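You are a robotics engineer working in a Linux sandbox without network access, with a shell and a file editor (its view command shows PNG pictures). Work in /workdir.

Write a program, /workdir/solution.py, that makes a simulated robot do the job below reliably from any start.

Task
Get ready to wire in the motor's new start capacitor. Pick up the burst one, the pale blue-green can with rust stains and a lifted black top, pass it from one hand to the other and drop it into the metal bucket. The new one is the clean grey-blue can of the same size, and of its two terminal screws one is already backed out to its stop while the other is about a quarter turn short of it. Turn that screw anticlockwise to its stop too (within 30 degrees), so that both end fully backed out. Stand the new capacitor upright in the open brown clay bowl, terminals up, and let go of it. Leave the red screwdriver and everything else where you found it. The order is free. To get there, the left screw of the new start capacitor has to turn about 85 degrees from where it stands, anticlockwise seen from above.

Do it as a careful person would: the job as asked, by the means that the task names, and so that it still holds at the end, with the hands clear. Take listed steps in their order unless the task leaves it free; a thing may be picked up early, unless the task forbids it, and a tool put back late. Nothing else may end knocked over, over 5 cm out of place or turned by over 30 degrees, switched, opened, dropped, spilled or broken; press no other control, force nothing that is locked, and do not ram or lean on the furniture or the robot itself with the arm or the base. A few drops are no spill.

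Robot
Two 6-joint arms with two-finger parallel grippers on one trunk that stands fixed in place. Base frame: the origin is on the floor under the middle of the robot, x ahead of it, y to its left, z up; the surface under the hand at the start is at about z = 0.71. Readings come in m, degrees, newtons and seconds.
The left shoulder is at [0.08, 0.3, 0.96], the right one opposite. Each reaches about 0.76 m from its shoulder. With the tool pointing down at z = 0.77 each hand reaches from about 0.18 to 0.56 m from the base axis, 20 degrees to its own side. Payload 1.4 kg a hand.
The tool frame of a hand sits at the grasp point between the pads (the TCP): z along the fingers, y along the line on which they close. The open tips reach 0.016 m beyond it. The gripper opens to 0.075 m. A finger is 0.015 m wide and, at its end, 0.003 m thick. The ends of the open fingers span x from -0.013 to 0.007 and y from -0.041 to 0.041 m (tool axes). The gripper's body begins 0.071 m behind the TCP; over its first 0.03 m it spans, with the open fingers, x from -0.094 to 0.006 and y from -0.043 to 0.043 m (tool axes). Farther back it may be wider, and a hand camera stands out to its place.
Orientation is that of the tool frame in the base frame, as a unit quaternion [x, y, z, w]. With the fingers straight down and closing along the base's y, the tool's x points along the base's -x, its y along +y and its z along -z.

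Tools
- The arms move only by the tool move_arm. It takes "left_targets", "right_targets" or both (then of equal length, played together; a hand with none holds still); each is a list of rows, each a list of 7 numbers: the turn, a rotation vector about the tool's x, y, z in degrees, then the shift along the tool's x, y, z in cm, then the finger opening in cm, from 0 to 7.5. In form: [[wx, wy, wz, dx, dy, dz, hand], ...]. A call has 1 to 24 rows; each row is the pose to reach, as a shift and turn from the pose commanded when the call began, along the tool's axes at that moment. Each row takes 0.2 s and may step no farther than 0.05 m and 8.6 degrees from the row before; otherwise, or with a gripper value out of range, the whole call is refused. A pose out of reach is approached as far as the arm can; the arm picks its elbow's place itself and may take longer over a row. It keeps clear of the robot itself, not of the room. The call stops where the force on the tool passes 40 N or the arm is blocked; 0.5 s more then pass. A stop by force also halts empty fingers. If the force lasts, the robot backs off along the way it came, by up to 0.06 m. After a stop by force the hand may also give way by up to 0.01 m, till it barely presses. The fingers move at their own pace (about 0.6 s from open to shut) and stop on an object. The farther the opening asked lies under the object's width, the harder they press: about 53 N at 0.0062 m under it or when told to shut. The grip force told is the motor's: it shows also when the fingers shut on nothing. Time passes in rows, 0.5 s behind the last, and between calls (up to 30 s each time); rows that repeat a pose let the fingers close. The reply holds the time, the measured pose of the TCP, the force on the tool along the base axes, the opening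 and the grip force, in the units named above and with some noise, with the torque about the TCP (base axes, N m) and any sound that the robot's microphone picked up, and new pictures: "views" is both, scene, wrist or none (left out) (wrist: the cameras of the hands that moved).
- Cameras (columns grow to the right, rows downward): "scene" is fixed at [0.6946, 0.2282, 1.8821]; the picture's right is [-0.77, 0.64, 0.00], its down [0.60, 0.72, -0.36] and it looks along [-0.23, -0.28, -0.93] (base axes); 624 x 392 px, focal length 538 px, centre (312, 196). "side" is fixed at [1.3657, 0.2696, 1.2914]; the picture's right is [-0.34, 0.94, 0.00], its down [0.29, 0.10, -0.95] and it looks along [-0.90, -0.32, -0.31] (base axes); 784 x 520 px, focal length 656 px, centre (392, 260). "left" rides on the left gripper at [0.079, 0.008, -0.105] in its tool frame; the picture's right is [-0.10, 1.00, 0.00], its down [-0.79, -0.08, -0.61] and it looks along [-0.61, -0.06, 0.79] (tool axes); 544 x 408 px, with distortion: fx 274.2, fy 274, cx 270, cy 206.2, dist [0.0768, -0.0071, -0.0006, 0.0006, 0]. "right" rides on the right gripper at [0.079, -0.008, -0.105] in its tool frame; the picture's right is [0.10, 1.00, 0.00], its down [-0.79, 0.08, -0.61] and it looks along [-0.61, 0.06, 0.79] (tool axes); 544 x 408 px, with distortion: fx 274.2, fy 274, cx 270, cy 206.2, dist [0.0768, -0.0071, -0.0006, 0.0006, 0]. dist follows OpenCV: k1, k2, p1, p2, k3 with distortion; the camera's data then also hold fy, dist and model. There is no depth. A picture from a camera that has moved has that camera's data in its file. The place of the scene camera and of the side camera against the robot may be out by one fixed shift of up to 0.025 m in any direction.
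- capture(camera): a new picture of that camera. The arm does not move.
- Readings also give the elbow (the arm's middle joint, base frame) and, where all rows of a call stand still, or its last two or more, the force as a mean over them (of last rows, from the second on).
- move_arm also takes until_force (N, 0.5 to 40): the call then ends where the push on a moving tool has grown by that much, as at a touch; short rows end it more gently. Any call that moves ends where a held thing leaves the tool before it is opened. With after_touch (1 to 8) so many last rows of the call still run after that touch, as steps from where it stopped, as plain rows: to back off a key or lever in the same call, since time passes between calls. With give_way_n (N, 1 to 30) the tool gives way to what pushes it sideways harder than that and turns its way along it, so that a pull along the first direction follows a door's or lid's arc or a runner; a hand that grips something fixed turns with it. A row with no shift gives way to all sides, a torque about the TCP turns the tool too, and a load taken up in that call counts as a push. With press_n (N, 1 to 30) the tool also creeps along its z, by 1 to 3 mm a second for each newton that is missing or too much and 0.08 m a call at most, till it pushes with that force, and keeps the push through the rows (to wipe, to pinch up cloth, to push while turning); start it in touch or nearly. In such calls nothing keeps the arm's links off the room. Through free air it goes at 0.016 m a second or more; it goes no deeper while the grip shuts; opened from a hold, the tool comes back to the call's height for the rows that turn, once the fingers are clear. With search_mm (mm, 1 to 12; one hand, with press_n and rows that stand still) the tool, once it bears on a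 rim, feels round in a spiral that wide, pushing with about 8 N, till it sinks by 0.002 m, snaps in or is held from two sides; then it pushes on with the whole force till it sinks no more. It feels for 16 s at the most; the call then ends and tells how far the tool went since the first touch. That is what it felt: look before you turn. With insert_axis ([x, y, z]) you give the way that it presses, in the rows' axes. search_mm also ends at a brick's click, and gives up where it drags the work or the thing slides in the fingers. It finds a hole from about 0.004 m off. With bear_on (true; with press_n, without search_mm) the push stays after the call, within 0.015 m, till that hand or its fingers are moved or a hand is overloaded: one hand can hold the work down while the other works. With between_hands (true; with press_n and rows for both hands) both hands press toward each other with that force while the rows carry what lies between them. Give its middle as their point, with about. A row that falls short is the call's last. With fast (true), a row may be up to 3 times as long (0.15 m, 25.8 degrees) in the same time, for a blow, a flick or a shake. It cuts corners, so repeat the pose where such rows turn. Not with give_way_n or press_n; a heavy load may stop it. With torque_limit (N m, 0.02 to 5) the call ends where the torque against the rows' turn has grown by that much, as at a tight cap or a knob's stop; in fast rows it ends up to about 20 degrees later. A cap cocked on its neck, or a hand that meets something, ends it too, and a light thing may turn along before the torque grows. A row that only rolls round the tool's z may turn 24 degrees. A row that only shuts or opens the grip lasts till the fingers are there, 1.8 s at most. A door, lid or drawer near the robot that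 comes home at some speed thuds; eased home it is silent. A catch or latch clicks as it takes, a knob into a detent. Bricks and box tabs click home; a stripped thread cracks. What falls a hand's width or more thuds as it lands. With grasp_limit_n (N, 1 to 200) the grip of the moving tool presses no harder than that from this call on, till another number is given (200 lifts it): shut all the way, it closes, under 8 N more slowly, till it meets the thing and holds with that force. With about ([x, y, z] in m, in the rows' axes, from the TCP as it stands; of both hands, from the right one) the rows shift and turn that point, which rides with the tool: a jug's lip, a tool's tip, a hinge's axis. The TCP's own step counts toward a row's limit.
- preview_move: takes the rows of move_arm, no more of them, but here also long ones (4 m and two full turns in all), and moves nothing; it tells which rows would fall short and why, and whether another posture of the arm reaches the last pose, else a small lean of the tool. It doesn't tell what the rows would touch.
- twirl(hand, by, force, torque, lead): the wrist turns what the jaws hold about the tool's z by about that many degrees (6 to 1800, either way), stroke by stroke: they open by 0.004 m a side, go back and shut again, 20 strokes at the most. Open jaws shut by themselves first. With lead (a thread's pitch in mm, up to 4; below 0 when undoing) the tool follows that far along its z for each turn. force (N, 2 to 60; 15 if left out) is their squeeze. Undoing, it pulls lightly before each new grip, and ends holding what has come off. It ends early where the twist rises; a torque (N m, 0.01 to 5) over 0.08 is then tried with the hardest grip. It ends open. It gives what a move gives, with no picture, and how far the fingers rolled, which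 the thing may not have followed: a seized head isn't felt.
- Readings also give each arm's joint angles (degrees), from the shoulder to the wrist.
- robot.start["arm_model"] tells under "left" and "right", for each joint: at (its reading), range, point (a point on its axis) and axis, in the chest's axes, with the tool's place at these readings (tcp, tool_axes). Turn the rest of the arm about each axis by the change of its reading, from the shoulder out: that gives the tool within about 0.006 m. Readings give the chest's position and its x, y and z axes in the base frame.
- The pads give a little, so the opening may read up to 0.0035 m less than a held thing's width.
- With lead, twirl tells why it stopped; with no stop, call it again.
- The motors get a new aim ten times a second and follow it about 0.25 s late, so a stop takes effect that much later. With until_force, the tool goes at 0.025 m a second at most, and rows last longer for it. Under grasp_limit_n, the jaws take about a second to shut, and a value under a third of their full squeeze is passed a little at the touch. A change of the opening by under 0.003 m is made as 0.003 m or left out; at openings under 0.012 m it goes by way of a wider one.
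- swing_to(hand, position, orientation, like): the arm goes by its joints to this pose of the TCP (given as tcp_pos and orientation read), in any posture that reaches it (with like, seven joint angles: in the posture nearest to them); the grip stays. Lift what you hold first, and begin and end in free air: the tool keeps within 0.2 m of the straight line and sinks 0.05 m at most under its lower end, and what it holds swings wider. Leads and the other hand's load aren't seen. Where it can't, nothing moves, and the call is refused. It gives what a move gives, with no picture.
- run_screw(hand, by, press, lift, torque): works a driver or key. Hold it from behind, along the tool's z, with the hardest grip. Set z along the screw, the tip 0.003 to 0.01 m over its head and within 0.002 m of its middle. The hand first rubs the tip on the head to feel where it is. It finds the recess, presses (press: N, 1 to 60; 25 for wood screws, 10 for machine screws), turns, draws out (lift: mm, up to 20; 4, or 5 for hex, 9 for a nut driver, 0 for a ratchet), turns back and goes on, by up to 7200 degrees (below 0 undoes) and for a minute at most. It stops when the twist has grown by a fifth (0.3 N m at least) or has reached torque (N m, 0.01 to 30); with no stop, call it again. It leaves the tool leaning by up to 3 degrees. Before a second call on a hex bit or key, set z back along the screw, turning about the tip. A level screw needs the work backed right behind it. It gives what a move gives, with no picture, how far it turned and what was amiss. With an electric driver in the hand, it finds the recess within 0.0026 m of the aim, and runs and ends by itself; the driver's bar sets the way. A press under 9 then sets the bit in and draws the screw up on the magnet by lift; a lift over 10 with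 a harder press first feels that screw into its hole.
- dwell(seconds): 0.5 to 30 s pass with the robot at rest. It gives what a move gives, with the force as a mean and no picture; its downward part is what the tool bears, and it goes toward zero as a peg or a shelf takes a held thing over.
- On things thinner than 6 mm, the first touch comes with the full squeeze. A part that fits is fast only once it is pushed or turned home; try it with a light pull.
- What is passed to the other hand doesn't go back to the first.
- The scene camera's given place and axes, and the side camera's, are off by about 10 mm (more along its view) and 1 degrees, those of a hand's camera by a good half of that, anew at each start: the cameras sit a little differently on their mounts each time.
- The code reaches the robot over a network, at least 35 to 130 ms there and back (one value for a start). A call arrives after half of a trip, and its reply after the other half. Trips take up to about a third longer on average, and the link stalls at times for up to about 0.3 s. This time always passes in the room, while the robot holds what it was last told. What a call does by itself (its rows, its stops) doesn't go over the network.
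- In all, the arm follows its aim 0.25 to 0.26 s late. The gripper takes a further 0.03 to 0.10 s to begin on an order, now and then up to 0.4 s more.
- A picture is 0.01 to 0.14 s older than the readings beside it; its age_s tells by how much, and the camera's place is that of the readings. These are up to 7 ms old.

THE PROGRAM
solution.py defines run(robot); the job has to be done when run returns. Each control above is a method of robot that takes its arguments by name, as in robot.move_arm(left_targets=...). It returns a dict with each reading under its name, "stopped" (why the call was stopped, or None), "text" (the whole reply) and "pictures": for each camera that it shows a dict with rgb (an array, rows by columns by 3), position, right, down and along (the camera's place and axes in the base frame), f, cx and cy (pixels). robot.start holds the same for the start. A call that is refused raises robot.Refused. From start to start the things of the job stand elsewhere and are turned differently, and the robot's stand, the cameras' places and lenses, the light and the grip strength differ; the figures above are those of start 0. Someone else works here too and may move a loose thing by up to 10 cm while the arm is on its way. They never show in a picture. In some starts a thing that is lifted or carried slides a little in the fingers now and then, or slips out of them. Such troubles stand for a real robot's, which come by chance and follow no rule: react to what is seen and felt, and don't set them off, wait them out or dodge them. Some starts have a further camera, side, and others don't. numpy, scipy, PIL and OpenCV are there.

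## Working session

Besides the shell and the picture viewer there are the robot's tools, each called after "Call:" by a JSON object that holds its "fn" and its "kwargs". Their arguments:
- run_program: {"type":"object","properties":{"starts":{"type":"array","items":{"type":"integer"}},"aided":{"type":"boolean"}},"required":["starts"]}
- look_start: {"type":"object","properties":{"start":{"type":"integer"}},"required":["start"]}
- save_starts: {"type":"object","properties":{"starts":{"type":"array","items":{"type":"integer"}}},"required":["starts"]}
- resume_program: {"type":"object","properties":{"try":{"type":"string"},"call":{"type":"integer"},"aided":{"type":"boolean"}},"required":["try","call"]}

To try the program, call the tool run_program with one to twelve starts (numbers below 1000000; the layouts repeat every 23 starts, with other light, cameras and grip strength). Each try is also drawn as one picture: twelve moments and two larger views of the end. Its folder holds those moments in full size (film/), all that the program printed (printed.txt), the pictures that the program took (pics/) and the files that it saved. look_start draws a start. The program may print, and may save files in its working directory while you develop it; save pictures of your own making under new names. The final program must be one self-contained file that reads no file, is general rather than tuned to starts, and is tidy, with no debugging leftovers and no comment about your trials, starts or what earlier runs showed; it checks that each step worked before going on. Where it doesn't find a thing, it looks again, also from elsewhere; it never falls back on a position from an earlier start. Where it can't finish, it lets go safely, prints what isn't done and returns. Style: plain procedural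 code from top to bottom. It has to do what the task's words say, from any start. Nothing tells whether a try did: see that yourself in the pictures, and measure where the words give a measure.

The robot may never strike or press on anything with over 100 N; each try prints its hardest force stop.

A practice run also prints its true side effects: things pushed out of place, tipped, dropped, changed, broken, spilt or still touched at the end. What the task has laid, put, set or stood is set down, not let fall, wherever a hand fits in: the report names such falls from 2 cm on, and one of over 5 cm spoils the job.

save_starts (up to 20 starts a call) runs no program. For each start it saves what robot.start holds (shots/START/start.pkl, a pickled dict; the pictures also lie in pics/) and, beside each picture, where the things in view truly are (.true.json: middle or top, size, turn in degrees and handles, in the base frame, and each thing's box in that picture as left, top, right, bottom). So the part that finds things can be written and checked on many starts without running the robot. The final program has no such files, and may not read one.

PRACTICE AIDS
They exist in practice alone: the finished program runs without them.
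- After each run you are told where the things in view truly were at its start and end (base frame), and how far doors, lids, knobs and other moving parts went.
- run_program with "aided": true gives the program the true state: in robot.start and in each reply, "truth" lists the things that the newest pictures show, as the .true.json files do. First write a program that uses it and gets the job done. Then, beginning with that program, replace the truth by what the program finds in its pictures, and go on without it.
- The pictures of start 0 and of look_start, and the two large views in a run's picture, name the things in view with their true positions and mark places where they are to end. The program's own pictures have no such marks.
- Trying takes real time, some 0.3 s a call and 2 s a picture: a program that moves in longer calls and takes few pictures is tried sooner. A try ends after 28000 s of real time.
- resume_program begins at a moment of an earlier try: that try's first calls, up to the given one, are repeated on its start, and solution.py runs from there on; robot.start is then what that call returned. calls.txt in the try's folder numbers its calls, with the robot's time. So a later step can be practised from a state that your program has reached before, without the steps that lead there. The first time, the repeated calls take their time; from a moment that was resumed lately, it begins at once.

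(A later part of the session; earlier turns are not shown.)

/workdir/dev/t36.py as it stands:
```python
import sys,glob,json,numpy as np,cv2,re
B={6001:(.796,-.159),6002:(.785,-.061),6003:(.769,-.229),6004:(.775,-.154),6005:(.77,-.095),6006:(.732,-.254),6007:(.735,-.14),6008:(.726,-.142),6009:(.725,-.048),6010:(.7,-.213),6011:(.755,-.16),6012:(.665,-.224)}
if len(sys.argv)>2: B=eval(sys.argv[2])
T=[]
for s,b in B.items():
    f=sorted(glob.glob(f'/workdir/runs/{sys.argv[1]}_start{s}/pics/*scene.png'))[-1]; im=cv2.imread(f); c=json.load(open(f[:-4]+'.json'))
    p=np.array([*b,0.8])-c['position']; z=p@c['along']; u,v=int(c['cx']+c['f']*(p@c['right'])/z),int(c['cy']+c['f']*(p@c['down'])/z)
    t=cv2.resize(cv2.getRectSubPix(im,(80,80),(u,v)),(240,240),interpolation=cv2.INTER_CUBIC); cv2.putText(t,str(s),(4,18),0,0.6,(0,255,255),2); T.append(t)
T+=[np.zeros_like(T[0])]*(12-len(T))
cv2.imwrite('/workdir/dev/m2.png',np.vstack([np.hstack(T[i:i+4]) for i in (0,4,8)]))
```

View /workdir/dev/m2.png

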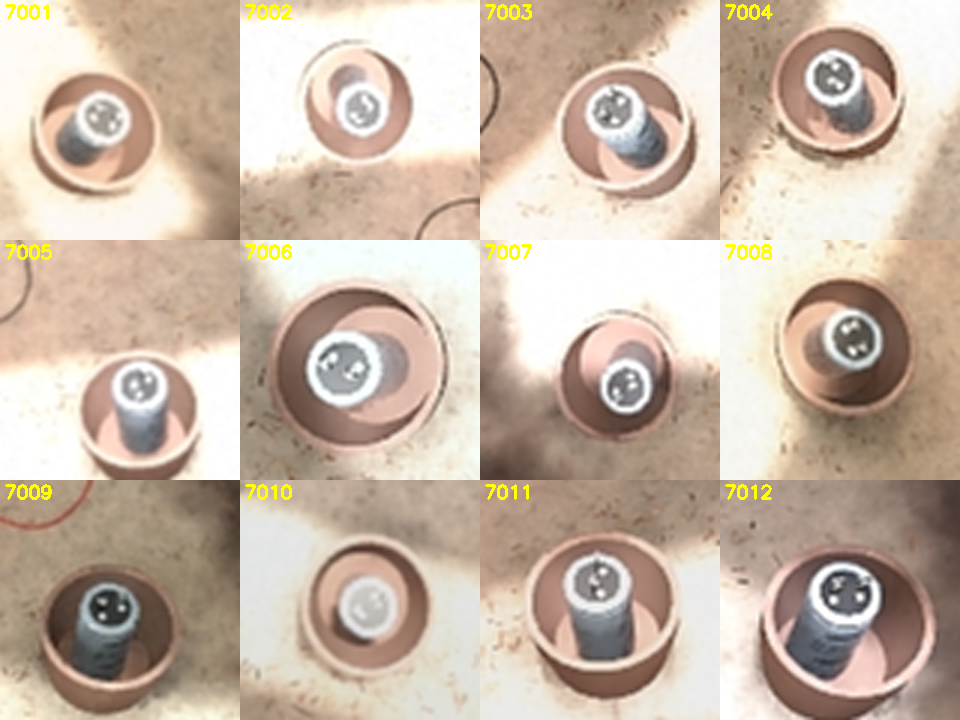

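Call:
{"fn": "run_program", "kwargs": {"starts": [7013,7014,7015,7016,7017,7018,7019,7020,7021,7022,7023], "aided": false}}

```text
start 7013: the program ran to its end; ended at 251 s after 166 calls; force stops 0; side effects: none; picture: runs/050_start7013/film.png
truly, at the start (base frame, m): burst start capacitor middle [0.561, -0.14, 0.735], turned -90.0 degrees; metal bucket middle [0.571, 0.396, 0.84], turned -176.0 degrees; new start capacitor middle [0.579, 0.0, 0.735], turned -90.0 degrees; clay bowl middle [0.796, -0.159, 0.748], turned -162.0 degrees; red screwdriver middle [0.552, -0.347, 0.723], turned -90.0 degrees; metal bucket handle middle [0.565, 0.488, 0.945], turned to 93.0 degrees (shut 93.0, open -93.0)
truly, at the end (base frame, m): burst start capacitor middle [0.585, 0.392, 0.739], turned 101.0 degrees; metal bucket middle [0.573, 0.396, 0.84], turned -176.0 degrees; left screw of the new start capacitor middle [0.797, -0.15, 0.829], turned to 1199.9 degrees (shut 0.0, open 1200.0); new start capacitor middle [0.801, -0.159, 0.776], turned -78.0 degrees; clay bowl middle [0.796, -0.159, 0.748], turned -162.0 degrees; red screwdriver middle [0.552, -0.347, 0.723], turned -90.0 degrees; metal bucket handle middle [0.567, 0.489, 0.945], turned to 93.0 degrees (shut 93.0, open -93.0)
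truly, parts that move: metal bucket handle turns from 93 (shut) to -93 (open) degrees: 93 at the start, 93 to 93 on the way, 93 at the end; blue reset button slides from 0 (shut) to 6 (open) mm: -0 at the start, -0 to -0 on the way, -0 at the end; right screw of the new start capacitor turns from 0 (shut) to 1200 (open) degrees: 1200 at the start, 1200 to 1200 on the way, 1200 at the end; left screw of the new start capacitor turns from 0 (shut) to 1200 (open) degrees: 1110 at the start, 1110 to 1200 on the way, 1199.9 at the end; green start button slides from 0 (shut) to 6 (open) mm: -0 at the start, -0 to -0 on the way, -0 at the end
Done: the burst capacitor is in the bucket
Done: the new capacitor's left screw is backed out
Done: the new capacitor stands in the bowl

start 7014: the program ran to its end; ended at 292 s after 187 calls; force stops 0; side effects: none; picture: runs/050_start7014/film.png
truly, at the start (base frame, m): burst start capacitor middle [0.561, -0.19, 0.735], turned -90.0 degrees; metal bucket middle [0.569, 0.337, 0.84], turned -28.0 degrees; new start capacitor middle [0.579, -0.05, 0.735], turned -90.0 degrees; clay bowl middle [0.785, -0.061, 0.748], turned 27.0 degrees; red screwdriver middle [0.552, -0.397, 0.723], turned -90.0 degrees; metal bucket handle middle [0.525, 0.256, 0.945], turned to 93.0 degrees (shut 93.0, open -93.0)
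truly, at the end (base frame, m): burst start capacitor middle [0.542, 0.336, 0.739], turned -69.0 degrees; metal bucket middle [0.573, 0.337, 0.84], turned -29.0 degrees; new start capacitor middle [0.777, -0.057, 0.776], turned -71.0 degrees; clay bowl middle [0.785, -0.061, 0.748], turned 27.0 degrees; red screwdriver middle [0.552, -0.397, 0.723], turned -90.0 degrees; metal bucket handle middle [0.528, 0.256, 0.945], turned to 93.0 degrees (shut 93.0, open -93.0)
truly, parts that move: metal bucket handle turns from 93 (shut) to -93 (open) degrees: 93 at the start, 93 to 93 on the way, 93 at the end; right screw of the new start capacitor turns from 0 (shut) to 1200 (open) degrees: 1200 at the start, 1200 to 1200 on the way, 1200 at the end; left screw of the new start capacitor turns from 0 (shut) to 1200 (open) degrees: 1110 at the start, 1109.9 to 1200 on the way, 1200 at the end
bin_burst_can: stopped in row 4 (right hand): the held thing left the tool; the commanded pose is now the measured one
Done: the burst capacitor is in the bucket
Done: the new capacitor's left screw is backed out
Done: the new capacitor stands in the bowl

start 7015: the program ran to its end; ended at 252 s after 168 calls; force stops 0; side effects: none; picture: runs/050_start7015/film.png
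truly, at the start (base frame, m): burst start capacitor middle [0.511, -0.24, 0.735], turned -90.0 degrees; metal bucket middle [0.538, 0.163, 0.84], turned 149.0 degrees; new start capacitor middle [0.529, -0.1, 0.735], turned -90.0 degrees; clay bowl middle [0.769, -0.229, 0.748], turned 94.0 degrees; red screwdriver middle [0.502, -0.447, 0.723], turned -90.0 degrees; metal bucket handle middle [0.586, 0.242, 0.945], turned to 93.0 degrees (shut 93.0, open -93.0)
truly, at the end (base frame, m): burst start capacitor middle [0.558, 0.107, 0.739], turned 114.0 degrees; metal bucket middle [0.542, 0.163, 0.84], turned 149.0 degrees; left screw of the new start capacitor middle [0.769, -0.22, 0.829], turned to 1200.0 degrees (shut 0.0, open 1200.0); new start capacitor middle [0.772, -0.23, 0.776], turned -92.0 degrees; clay bowl middle [0.769, -0.229, 0.748], turned 94.0 degrees; red screwdriver middle [0.502, -0.447, 0.723], turned -90.0 degrees; metal bucket handle middle [0.589, 0.243, 0.945], turned to 93.0 degrees (shut 93.0, open -93.0)
truly, parts that move: metal bucket handle turns from 93 (shut) to -93 (open) degrees: 93 at the start, 93 to 93 on the way, 93 at the end; right screw of the new start capacitor turns from 0 (shut) to 1200 (open) degrees: 1200 at the start, 1200 to 1200 on the way, 1200 at the end; left screw of the new start capacitor turns from 0 (shut) to 1200 (open) degrees: 1110 at the start, 1109.8 to 1200 on the way, 1200 at the end; blue reset button slides from 0 (shut) to 6 (open) mm: -0 at the start, -0 to -0 on the way, -0 at the end; green start button slides from 0 (shut) to 6 (open) mm: -0 at the start, -0 to -0 on the way, -0 at the end
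Done: the burst capacitor is in the bucket
Done: the new capacitor's left screw is backed out
Done: the new capacitor stands in the bowl

start 7016: the program ran to its end; ended at 312 s after 213 calls; force stops 0; side effects: none; picture: runs/050_start7016/film.png
truly, at the start (base frame, m): burst start capacitor middle [0.511, -0.19, 0.735], turned -90.0 degrees; metal bucket middle [0.654, 0.366, 0.841], turned 28.0 degrees; left screw of the new start capacitor middle [0.583, -0.04, 0.737], turned to 1110.0 degrees (shut 0.0, open 1200.0); new start capacitor middle [0.529, -0.05, 0.735], turned -90.0 degrees; clay bowl middle [0.775, -0.154, 0.748], turned -62.0 degrees; red screwdriver middle [0.502, -0.397, 0.723], turned -90.0 degrees; metal bucket handle middle [0.697, 0.284, 0.946], turned to 93.0 degrees (shut 93.0, open -93.0); right screw of the new start capacitor middle [0.583, -0.059, 0.737], turned to 1200.0 degrees (shut 0.0, open 1200.0)
truly, at the end (base frame, m): burst start capacitor middle [0.686, 0.336, 0.74], turned 166.0 degrees; metal bucket middle [0.66, 0.367, 0.841], turned 29.0 degrees; new start capacitor middle [0.774, -0.149, 0.776], turned -143.0 degrees; clay bowl middle [0.775, -0.154, 0.748], turned -62.0 degrees; red screwdriver middle [0.502, -0.397, 0.723], turned -90.0 degrees
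truly, parts that move: left screw of the new start capacitor turns from 0 (shut) to 1200 (open) degrees: 1110 at the start, 1109.9 to 1200 on the way, 1200 at the end; metal bucket handle turns from 93 (shut) to -93 (open) degrees: 93 at the start, 93 to 93 on the way, 93 at the end; right screw of the new start capacitor turns from 0 (shut) to 1200 (open) degrees: 1200 at the start, 1200 to 1200 on the way, 1200 at the end; right screw of the burst start capacitor turns from 0 (shut) to 1200 (open) degrees: 300 at the start, 300 to 300 on the way, 300 at the end; green start button slides from 0 (shut) to 6 (open) mm: -0 at the start, -0 to -0 on the way, -0 at the end; blue reset button slides from 0 (shut) to 6 (open) mm: -0 at the start, -0 to -0 on the way, -0 at the end
Done: the burst capacitor is in the bucket
Done: the new capacitor's left screw is backed out
stand_new_can: stopped in row 10 (right hand): the held thing left the tool; the commanded pose is now the measured one
Done: the new capacitor stands in the bowl

start 7017: the program ran to its end; ended at 261 s after 172 calls; force stops 0; side effects: none; picture: runs/050_start7017/film.png
truly, at the start (base frame, m): burst start capacitor middle [0.511, -0.14, 0.735], turned -90.0 degrees; metal bucket middle [0.567, 0.432, 0.84], turned -130.0 degrees; new start capacitor middle [0.529, 0.0, 0.735], turned -90.0 degrees; clay bowl middle [0.77, -0.095, 0.748], turned 135.0 degrees; red screwdriver middle [0.502, -0.347, 0.723], turned -90.0 degrees; metal bucket handle middle [0.496, 0.492, 0.945], turned to 93.0 degrees (shut 93.0, open -93.0); left screw of the burst start capacitor middle [0.567, -0.13, 0.736], turned to 300.0 degrees (shut 0.0, open 1200.0); right screw of the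 new start capacitor middle [0.583, -0.009, 0.737], turned to 1200.0 degrees (shut 0.0, open 1200.0)
truly, at the end (base frame, m): burst start capacitor middle [0.559, 0.422, 0.739], turned -80.0 degrees; metal bucket middle [0.567, 0.432, 0.84], turned -130.0 degrees; new start capacitor middle [0.769, -0.093, 0.776], turned -99.0 degrees; clay bowl middle [0.77, -0.095, 0.748], turned 135.0 degrees; metal bucket handle middle [0.496, 0.492, 0.945], turned to 93.0 degrees (shut 93.0, open -93.0); red screwdriver middle [0.502, -0.347, 0.723], turned -90.0 degrees
truly, parts that move: metal bucket handle turns from 93 (shut) to -93 (open) degrees: 93 at the start, 93 to 93 on the way, 93 at the end; left screw of the burst start capacitor turns from 0 (shut) to 1200 (open) degrees: 300 at the start, 300 to 300 on the way, 300 at the end; right screw of the new start capacitor turns from 0 (shut) to 1200 (open) degrees: 1200 at the start, 1199.6 to 1200 on the way, 1199.6 at the end; right screw of the burst start capacitor turns from 0 (shut) to 1200 (open) degrees: 300 at the start, 300 to 300 on the way, 300 at the end; left screw of the new start capacitor turns from 0 (shut) to 1200 (open) degrees: 1110 at the start, 1109.7 to 1200 on the way, 1200 at the end
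Done: the burst capacitor is in the bucket
Done: the new capacitor's left screw is backed out
Done: the new capacitor stands in the bowl

start 7018: the program ran to its end; ended at 394 s after 260 calls; force stops 0; side effects: none; picture: runs/050_start7018/film.png
truly, at the start (base frame, m): burst start capacitor middle [0.511, -0.24, 0.735], turned -90.0 degrees; metal bucket middle [0.46, 0.212, 0.84], turned -154.0 degrees; new start capacitor middle [0.529, -0.1, 0.735], turned -90.0 degrees; clay bowl middle [0.732, -0.254, 0.748], turned -147.0 degrees; metal bucket handle middle [0.419, 0.295, 0.945], turned to 93.0 degrees (shut 93.0, open -93.0); red screwdriver middle [0.502, -0.447, 0.723], turned -90.0 degrees
truly, at the end (base frame, m): burst start capacitor middle [0.473, 0.202, 0.739], turned -103.0 degrees; metal bucket middle [0.46, 0.212, 0.84], turned -154.0 degrees; left screw of the new start capacitor middle [0.728, -0.246, 0.829], turned to 1199.9 degrees (shut 0.0, open 1200.0); new start capacitor middle [0.73, -0.255, 0.776], turned -89.0 degrees; clay bowl middle [0.732, -0.254, 0.748], turned -147.0 degrees; red screwdriver middle [0.502, -0.447, 0.723], turned -90.0 degrees; metal bucket handle middle [0.419, 0.295, 0.945], turned to 93.0 degrees (shut 93.0, open -93.0)
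truly, parts that move: metal bucket handle turns from 93 (shut) to -93 (open) degrees: 93 at the start, 93 to 93 on the way, 93 at the end; right screw of the new start capacitor turns from 0 (shut) to 1200 (open) degrees: 1200 at the start, 1200 to 1200 on the way, 1200 at the end; left screw of the new start capacitor turns from 0 (shut) to 1200 (open) degrees: 1110 at the start, 1109.6 to 1200 on the way, 1199.9 at the end; blue reset button slides from 0 (shut) to 6 (open) mm: -0 at the start, -0 to -0 on the way, -0 at the end; green start button slides from 0 (shut) to 6 (open) mm: -0 at the start, -0 to -0 on the way, -0 at the end; red stop button slides from 0 (shut) to 6 (open) mm: -0 at the start, -0 to -0 on the way, -0 at the end
Done: the burst capacitor is in the bucket
turn_screw: stopped in row 10 (right hand): the held thing left the tool; the commanded pose is now the measured one
Done: the new capacitor's left screw is backed out
Done: the new capacitor stands in the bowl

start 7019: the program ran to its end; ended at 326 s after 212 calls; force stops 0; side effects: none; picture: runs/050_start7019/film.png
truly, at the start (base frame, m): burst start capacitor middle [0.511, -0.14, 0.735], turned -90.0 degrees; metal bucket middle [0.473, 0.268, 0.84], turned 69.0 degrees; new start capacitor middle [0.529, 0.0, 0.735], turned -90.0 degrees; clay bowl middle [0.735, -0.14, 0.748], turned 171.0 degrees; metal bucket handle middle [0.559, 0.234, 0.945], turned to 93.0 degrees (shut 93.0, open -93.0); red screwdriver middle [0.502, -0.347, 0.723], turned -90.0 degrees; right screw of the new start capacitor middle [0.583, -0.009, 0.737], turned to 1200.0 degrees (shut 0.0, open 1200.0)
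truly, at the end (base frame, m): burst start capacitor middle [0.488, 0.271, 0.739], turned -94.0 degrees; metal bucket middle [0.473, 0.268, 0.84], turned 69.0 degrees; new start capacitor middle [0.736, -0.137, 0.776], turned -77.0 degrees; clay bowl middle [0.735, -0.14, 0.748], turned 171.0 degrees; red screwdriver middle [0.502, -0.347, 0.723], turned -90.0 degrees; metal bucket handle middle [0.559, 0.234, 0.945], turned to 93.0 degrees (shut 93.0, open -93.0)
truly, parts that move: metal bucket handle turns from 93 (shut) to -93 (open) degrees: 93 at the start, 93 to 93 on the way, 93 at the end; right screw of the new start capacitor turns from 0 (shut) to 1200 (open) degrees: 1200 at the start, 1200 to 1200 on the way, 1200 at the end; left screw of the new start capacitor turns from 0 (shut) to 1200 (open) degrees: 1110 at the start, 1109.9 to 1200 on the way, 1200 at the end; blue reset button slides from 0 (shut) to 6 (open) mm: -0 at the start, -0 to -0 on the way, -0 at the end; green start button slides from 0 (shut) to 6 (open) mm: -0 at the start, -0 to -0 on the way, -0 at the end; red stop button slides from 0 (shut) to 6 (open) mm: -0 at the start, -0 to -0 on the way, -0 at the end; big pulley turns from 0 (shut) to 360 (open) degrees: 0 at the start, 0 to 0 on the way, 0 at the end
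Done: the burst capacitor is in the bucket
turn_screw: the can slipped out of the right hand
free_hand: stopped in row 1 (right hand): the held thing left the tool; the commanded pose is now the measured one
turn_screw: stopped in row 9 (right hand): the held thing left the tool; the commanded pose is now the measured one
Done: the new capacitor's left screw is backed out
Done: the new capacitor stands in the bowl

start 7020: the program ran to its end; ended at 271 s after 184 calls; force stops 0; side effects: none; picture: runs/050_start7020/film.png
truly, at the start (base frame, m): burst start capacitor middle [0.511, -0.24, 0.735], turned -90.0 degrees; metal bucket middle [0.702, 0.129, 0.84], turned 161.0 degrees; new start capacitor middle [0.529, -0.1, 0.735], turned -90.0 degrees; clay bowl middle [0.726, -0.142, 0.748], turned 19.0 degrees; red screwdriver middle [0.502, -0.447, 0.723], turned -90.0 degrees; metal bucket handle middle [0.732, 0.217, 0.945], turned to 93.0 degrees (shut 93.0, open -93.0)
truly, at the end (base frame, m): burst start capacitor middle [0.732, 0.148, 0.739], turned -63.0 degrees; metal bucket middle [0.704, 0.13, 0.84], turned 161.0 degrees; left screw of the new start capacitor middle [0.721, -0.147, 0.829], turned to 1200.0 degrees (shut 0.0, open 1200.0); new start capacitor middle [0.729, -0.153, 0.776], turned -55.0 degrees; clay bowl middle [0.726, -0.142, 0.748], turned 19.0 degrees; red screwdriver middle [0.502, -0.447, 0.723], turned -90.0 degrees
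truly, parts that move: metal bucket handle turns from 93 (shut) to -93 (open) degrees: 93 at the start, 93 to 93 on the way, 93 at the end; right screw of the new start capacitor turns from 0 (shut) to 1200 (open) degrees: 1200 at the start, 1200 to 1200 on the way, 1200 at the end; left screw of the burst start capacitor turns from 0 (shut) to 1200 (open) degrees: 300 at the start, 300 to 300 on the way, 300 at the end; left screw of the new start capacitor turns from 0 (shut) to 1200 (open) degrees: 1110 at the start, 1108.9 to 1200 on the way, 1200 at the end
bin_burst_can: the can isn't where it was
Done: the burst capacitor is in the bucket
Done: the new capacitor's left screw is backed out
Done: the new capacitor stands in the bowl

start 7021: the program ran to its end; ended at 278 s after 186 calls; force stops 0; side effects: none; picture: runs/050_start7021/film.png
truly, at the start (base frame, m): burst start capacitor middle [0.511, -0.24, 0.735], turned -90.0 degrees; metal bucket middle [0.6, 0.248, 0.84], turned 112.0 degrees; new start capacitor middle [0.529, -0.1, 0.735], turned -90.0 degrees; clay bowl middle [0.725, -0.048, 0.748], turned 139.0 degrees; red screwdriver middle [0.502, -0.447, 0.723], turned -90.0 degrees; metal bucket handle middle [0.686, 0.282, 0.945], turned to 93.0 degrees (shut 93.0, open -93.0)
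truly, at the end (base frame, m): burst start capacitor middle [0.631, 0.228, 0.739], turned 106.0 degrees; metal bucket middle [0.601, 0.249, 0.84], turned 112.0 degrees; new start capacitor middle [0.728, -0.047, 0.776], turned -70.0 degrees; clay bowl middle [0.725, -0.048, 0.748], turned 139.0 degrees; red screwdriver middle [0.502, -0.447, 0.723], turned -90.0 degrees
truly, parts that move: metal bucket handle turns from 93 (shut) to -93 (open) degrees: 93 at the start, 93 to 93 on the way, 93 at the end; right screw of the burst start capacitor turns from 0 (shut) to 1200 (open) degrees: 300 at the start, 300 to 300 on the way, 300 at the end; left screw of the burst start capacitor turns from 0 (shut) to 1200 (open) degrees: 300 at the start, 300 to 300 on the way, 300 at the end; right screw of the new start capacitor turns from 0 (shut) to 1200 (open) degrees: 1200 at the start, 1200 to 1200 on the way, 1200 at the end; left screw of the new start capacitor turns from 0 (shut) to 1200 (open) degrees: 1110 at the start, 1110 to 1200 on the way, 1199.9 at the end
bin_burst_can: the can isn't where it was
Done: the burst capacitor is in the bucket
Done: the new capacitor's left screw is backed out
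Done: the new capacitor stands in the bowl

start 7022: the program ran to its end; ended at 260 s after 169 calls; force stops 0; side effects: none; picture: runs/050_start7022/film.png
truly, at the start (base frame, m): burst start capacitor middle [0.511, -0.19, 0.735], turned -90.0 degrees; metal bucket middle [0.605, 0.174, 0.84], turned 22.0 degrees; new start capacitor middle [0.529, -0.05, 0.735], turned -90.0 degrees; clay bowl middle [0.7, -0.213, 0.748], turned 18.0 degrees; red screwdriver middle [0.502, -0.397, 0.723], turned -90.0 degrees; right screw of the new start capacitor middle [0.583, -0.059, 0.737], turned to 1200.0 degrees (shut 0.0, open 1200.0); metal bucket handle middle [0.64, 0.088, 0.945], turned to 93.0 degrees (shut 93.0, open -93.0)
truly, at the end (base frame, m): burst start capacitor middle [0.628, 0.206, 0.739], turned -101.0 degrees; metal bucket middle [0.607, 0.174, 0.84], turned 22.0 degrees; left screw of the new start capacitor middle [0.702, -0.203, 0.829], turned to 1200.0 degrees (shut 0.0, open 1200.0); new start capacitor middle [0.706, -0.212, 0.776], turned -82.0 degrees; clay bowl middle [0.7, -0.213, 0.748], turned 18.0 degrees; red screwdriver middle [0.502, -0.397, 0.723], turned -90.0 degrees; right screw of the new start capacitor middle [0.705, -0.222, 0.829], turned to 1200.0 degrees (shut 0.0, open 1200.0)
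truly, parts that move: right screw of the new start capacitor turns from 0 (shut) to 1200 (open) degrees: 1200 at the start, 1200 to 1200 on the way, 1200 at the end; metal bucket handle turns from 93 (shut) to -93 (open) degrees: 93 at the start, 93 to 93 on the way, 93 at the end; left screw of the new start capacitor turns from 0 (shut) to 1200 (open) degrees: 1110 at the start, 1110 to 1200 on the way, 1200 at the end; blue reset button slides from 0 (shut) to 6 (open) mm: -0 at the start, -0 to -0 on the way, -0 at the end; green start button slides from 0 (shut) to 6 (open) mm: -0 at the start, -0 to -0 on the way, -0 at the end; red stop button slides from 0 (shut) to 6 (open) mm: -0 at the start, -0 to -0 on the way, -0 at the end
Done: the burst capacitor is in the bucket
Done: the new capacitor's left screw is backed out
Done: the new capacitor stands in the bowl

start 7023: the program ran to its end; ended at 491 s after 320 calls; force stops 0; side effects: none; picture: runs/050_start7023/film.png
truly, at the start (base frame, m): burst start capacitor middle [0.511, -0.19, 0.735], turned -90.0 degrees; metal bucket middle [0.585, 0.342, 0.84], turned 155.0 degrees; new start capacitor middle [0.529, -0.05, 0.735], turned -90.0 degrees; clay bowl middle [0.755, -0.16, 0.748], turned 144.0 degrees; red screwdriver middle [0.502, -0.397, 0.723], turned -90.0 degrees; right screw of the new start capacitor middle [0.583, -0.059, 0.737], turned to 1200.0 degrees (shut 0.0, open 1200.0); metal bucket handle middle [0.624, 0.426, 0.945], turned to 93.0 degrees (shut 93.0, open -93.0)
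truly, at the end (base frame, m): burst start capacitor middle [0.611, 0.344, 0.739], turned -84.0 degrees; metal bucket middle [0.588, 0.342, 0.84], turned 155.0 degrees; new start capacitor middle [0.755, -0.162, 0.776], turned -77.0 degrees; clay bowl middle [0.755, -0.16, 0.748], turned 144.0 degrees; red screwdriver middle [0.502, -0.397, 0.723], turned -90.0 degrees; metal bucket handle middle [0.627, 0.426, 0.945], turned to 93.0 degrees (shut 93.0, open -93.0)
truly, parts that move: right screw of the new start capacitor turns from 0 (shut) to 1200 (open) degrees: 1200 at the start, 1199.8 to 1200 on the way, 1200 at the end; metal bucket handle turns from 93 (shut) to -93 (open) degrees: 93 at the start, 93 to 93 on the way, 93 at the end; left screw of the new start capacitor turns from 0 (shut) to 1200 (open) degrees: 1110 at the start, 1110 to 1200 on the way, 1200 at the end; blue reset button slides from 0 (shut) to 6 (open) mm: -0 at the start, -0 to -0 on the way, -0 at the end; green start button slides from 0 (shut) to 6 (open) mm: -0 at the start, -0 to -0 on the way, -0 at the end
Done: the burst capacitor is in the bucket
turn_screw: the new can isn't where it was
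turn_screw: the screw doesn't show yet that it is at its stop
turn_screw: the screw doesn't show yet that it is at its stop
Done: the new capacitor's left screw is backed out
Done: the new capacitor stands in the bowl
```

```bash
cd /workdir && python3 dev/t36.py 050 "{7013:(.796,-.159),7014:(.785,-.061),7015:(.769,-.229),7016:(.775,-.154),7017:(.77,-.095),7018:(.732,-.254),7019:(.735,-.14),7020:(.726,-.142),7021:(.725,-.048),7022:(.7,-.213),7023:(.755,-.16)}"; for d in runs/049_start* runs/050_start*; do echo "== $d"; grep -v '^Done' $d/printed.txt | cut -c1-140; done
```

```text
== runs/049_start7001
== runs/049_start7002
== runs/049_start7003
== runs/049_start7004
stand_new_can: stopped in row 4 (right hand): the held thing left the tool; the commanded pose is now the measured one
== runs/049_start7005
== runs/049_start7006
bin_burst_can: the can isn't where it was
== runs/049_start7007
bin_burst_can: stopped in row 4 (right hand): the held thing left the tool; the commanded pose is now the measured one
bin_burst_can: the can isn't where it was
== runs/049_start7008
turn_screw: the fingertips don't settle over the screw
== runs/049_start7009
== runs/049_start7010
== runs/049_start7011
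== runs/049_start7012
== runs/050_start7013
== runs/050_start7014
bin_burst_can: stopped in row 4 (right hand): the held thing left the tool; the commanded pose is now the measured one
== runs/050_start7015
== runs/050_start7016
stand_new_can: stopped in row 10 (right hand): the held thing left the tool; the commanded pose is now the measured one
== runs/050_start7017
== runs/050_start7018
turn_screw: stopped in row 10 (right hand): the held thing left the tool; the commanded pose is now the measured one
== runs/050_start7019
turn_screw: the can slipped out of the right hand
free_hand: stopped in row 1 (right hand): the held thing left the tool; the commanded pose is now the measured one
turn_screw: stopped in row 9 (right hand): the held thing left the tool; the commanded pose is now the measured one
== runs/050_start7020
bin_burst_can: the can isn't where it was
== runs/050_start7021
bin_burst_can: the can isn't where it was
== runs/050_start7022
== runs/050_start7023
turn_screw: the new can isn't where it was
turn_screw: the screw doesn't show yet that it is at its stop
turn_screw: the screw doesn't show yet that it is at its stop
```

View /workdir/dev/m2.png

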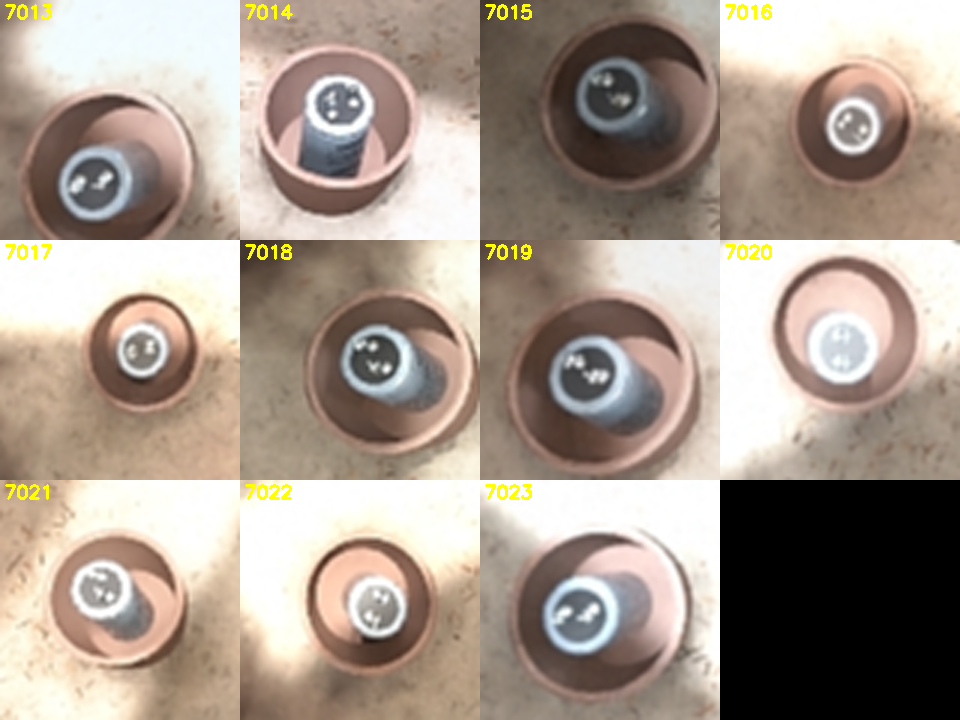

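View /workdir/runs/050_start7014/film.png

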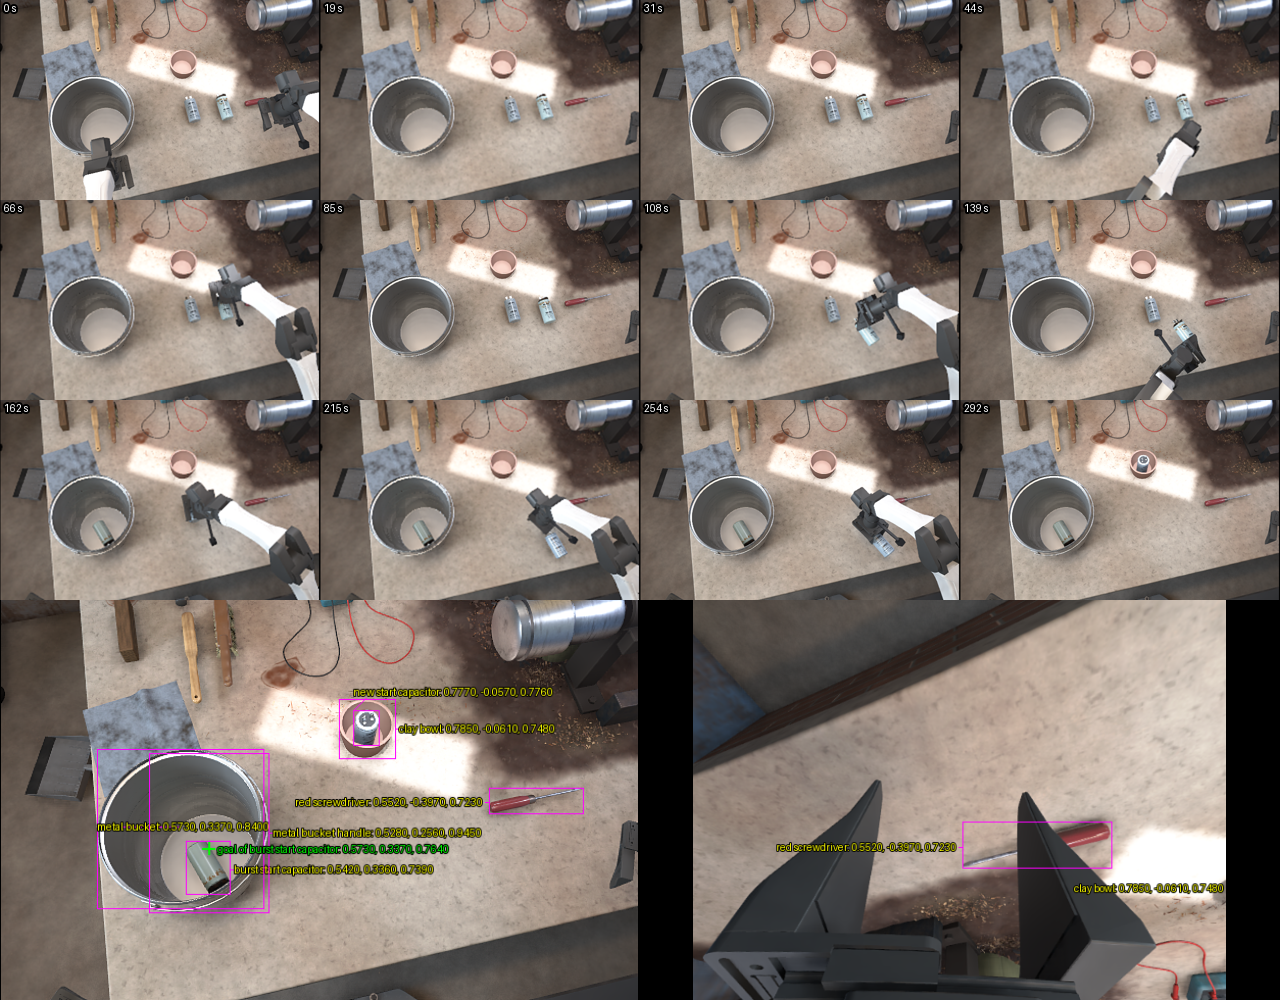

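View /workdir/runs/050_start7016/film.png

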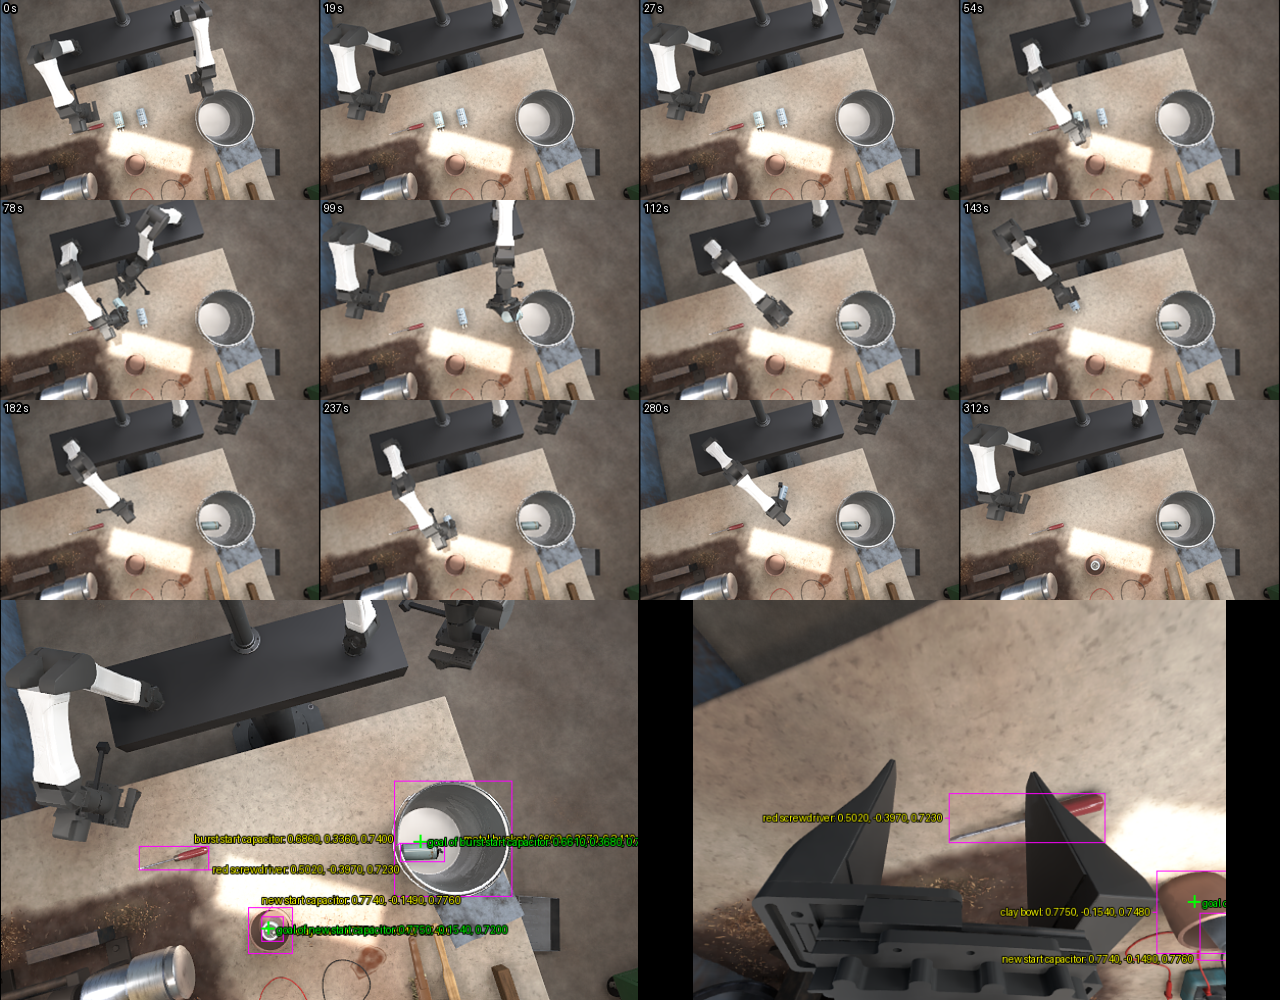

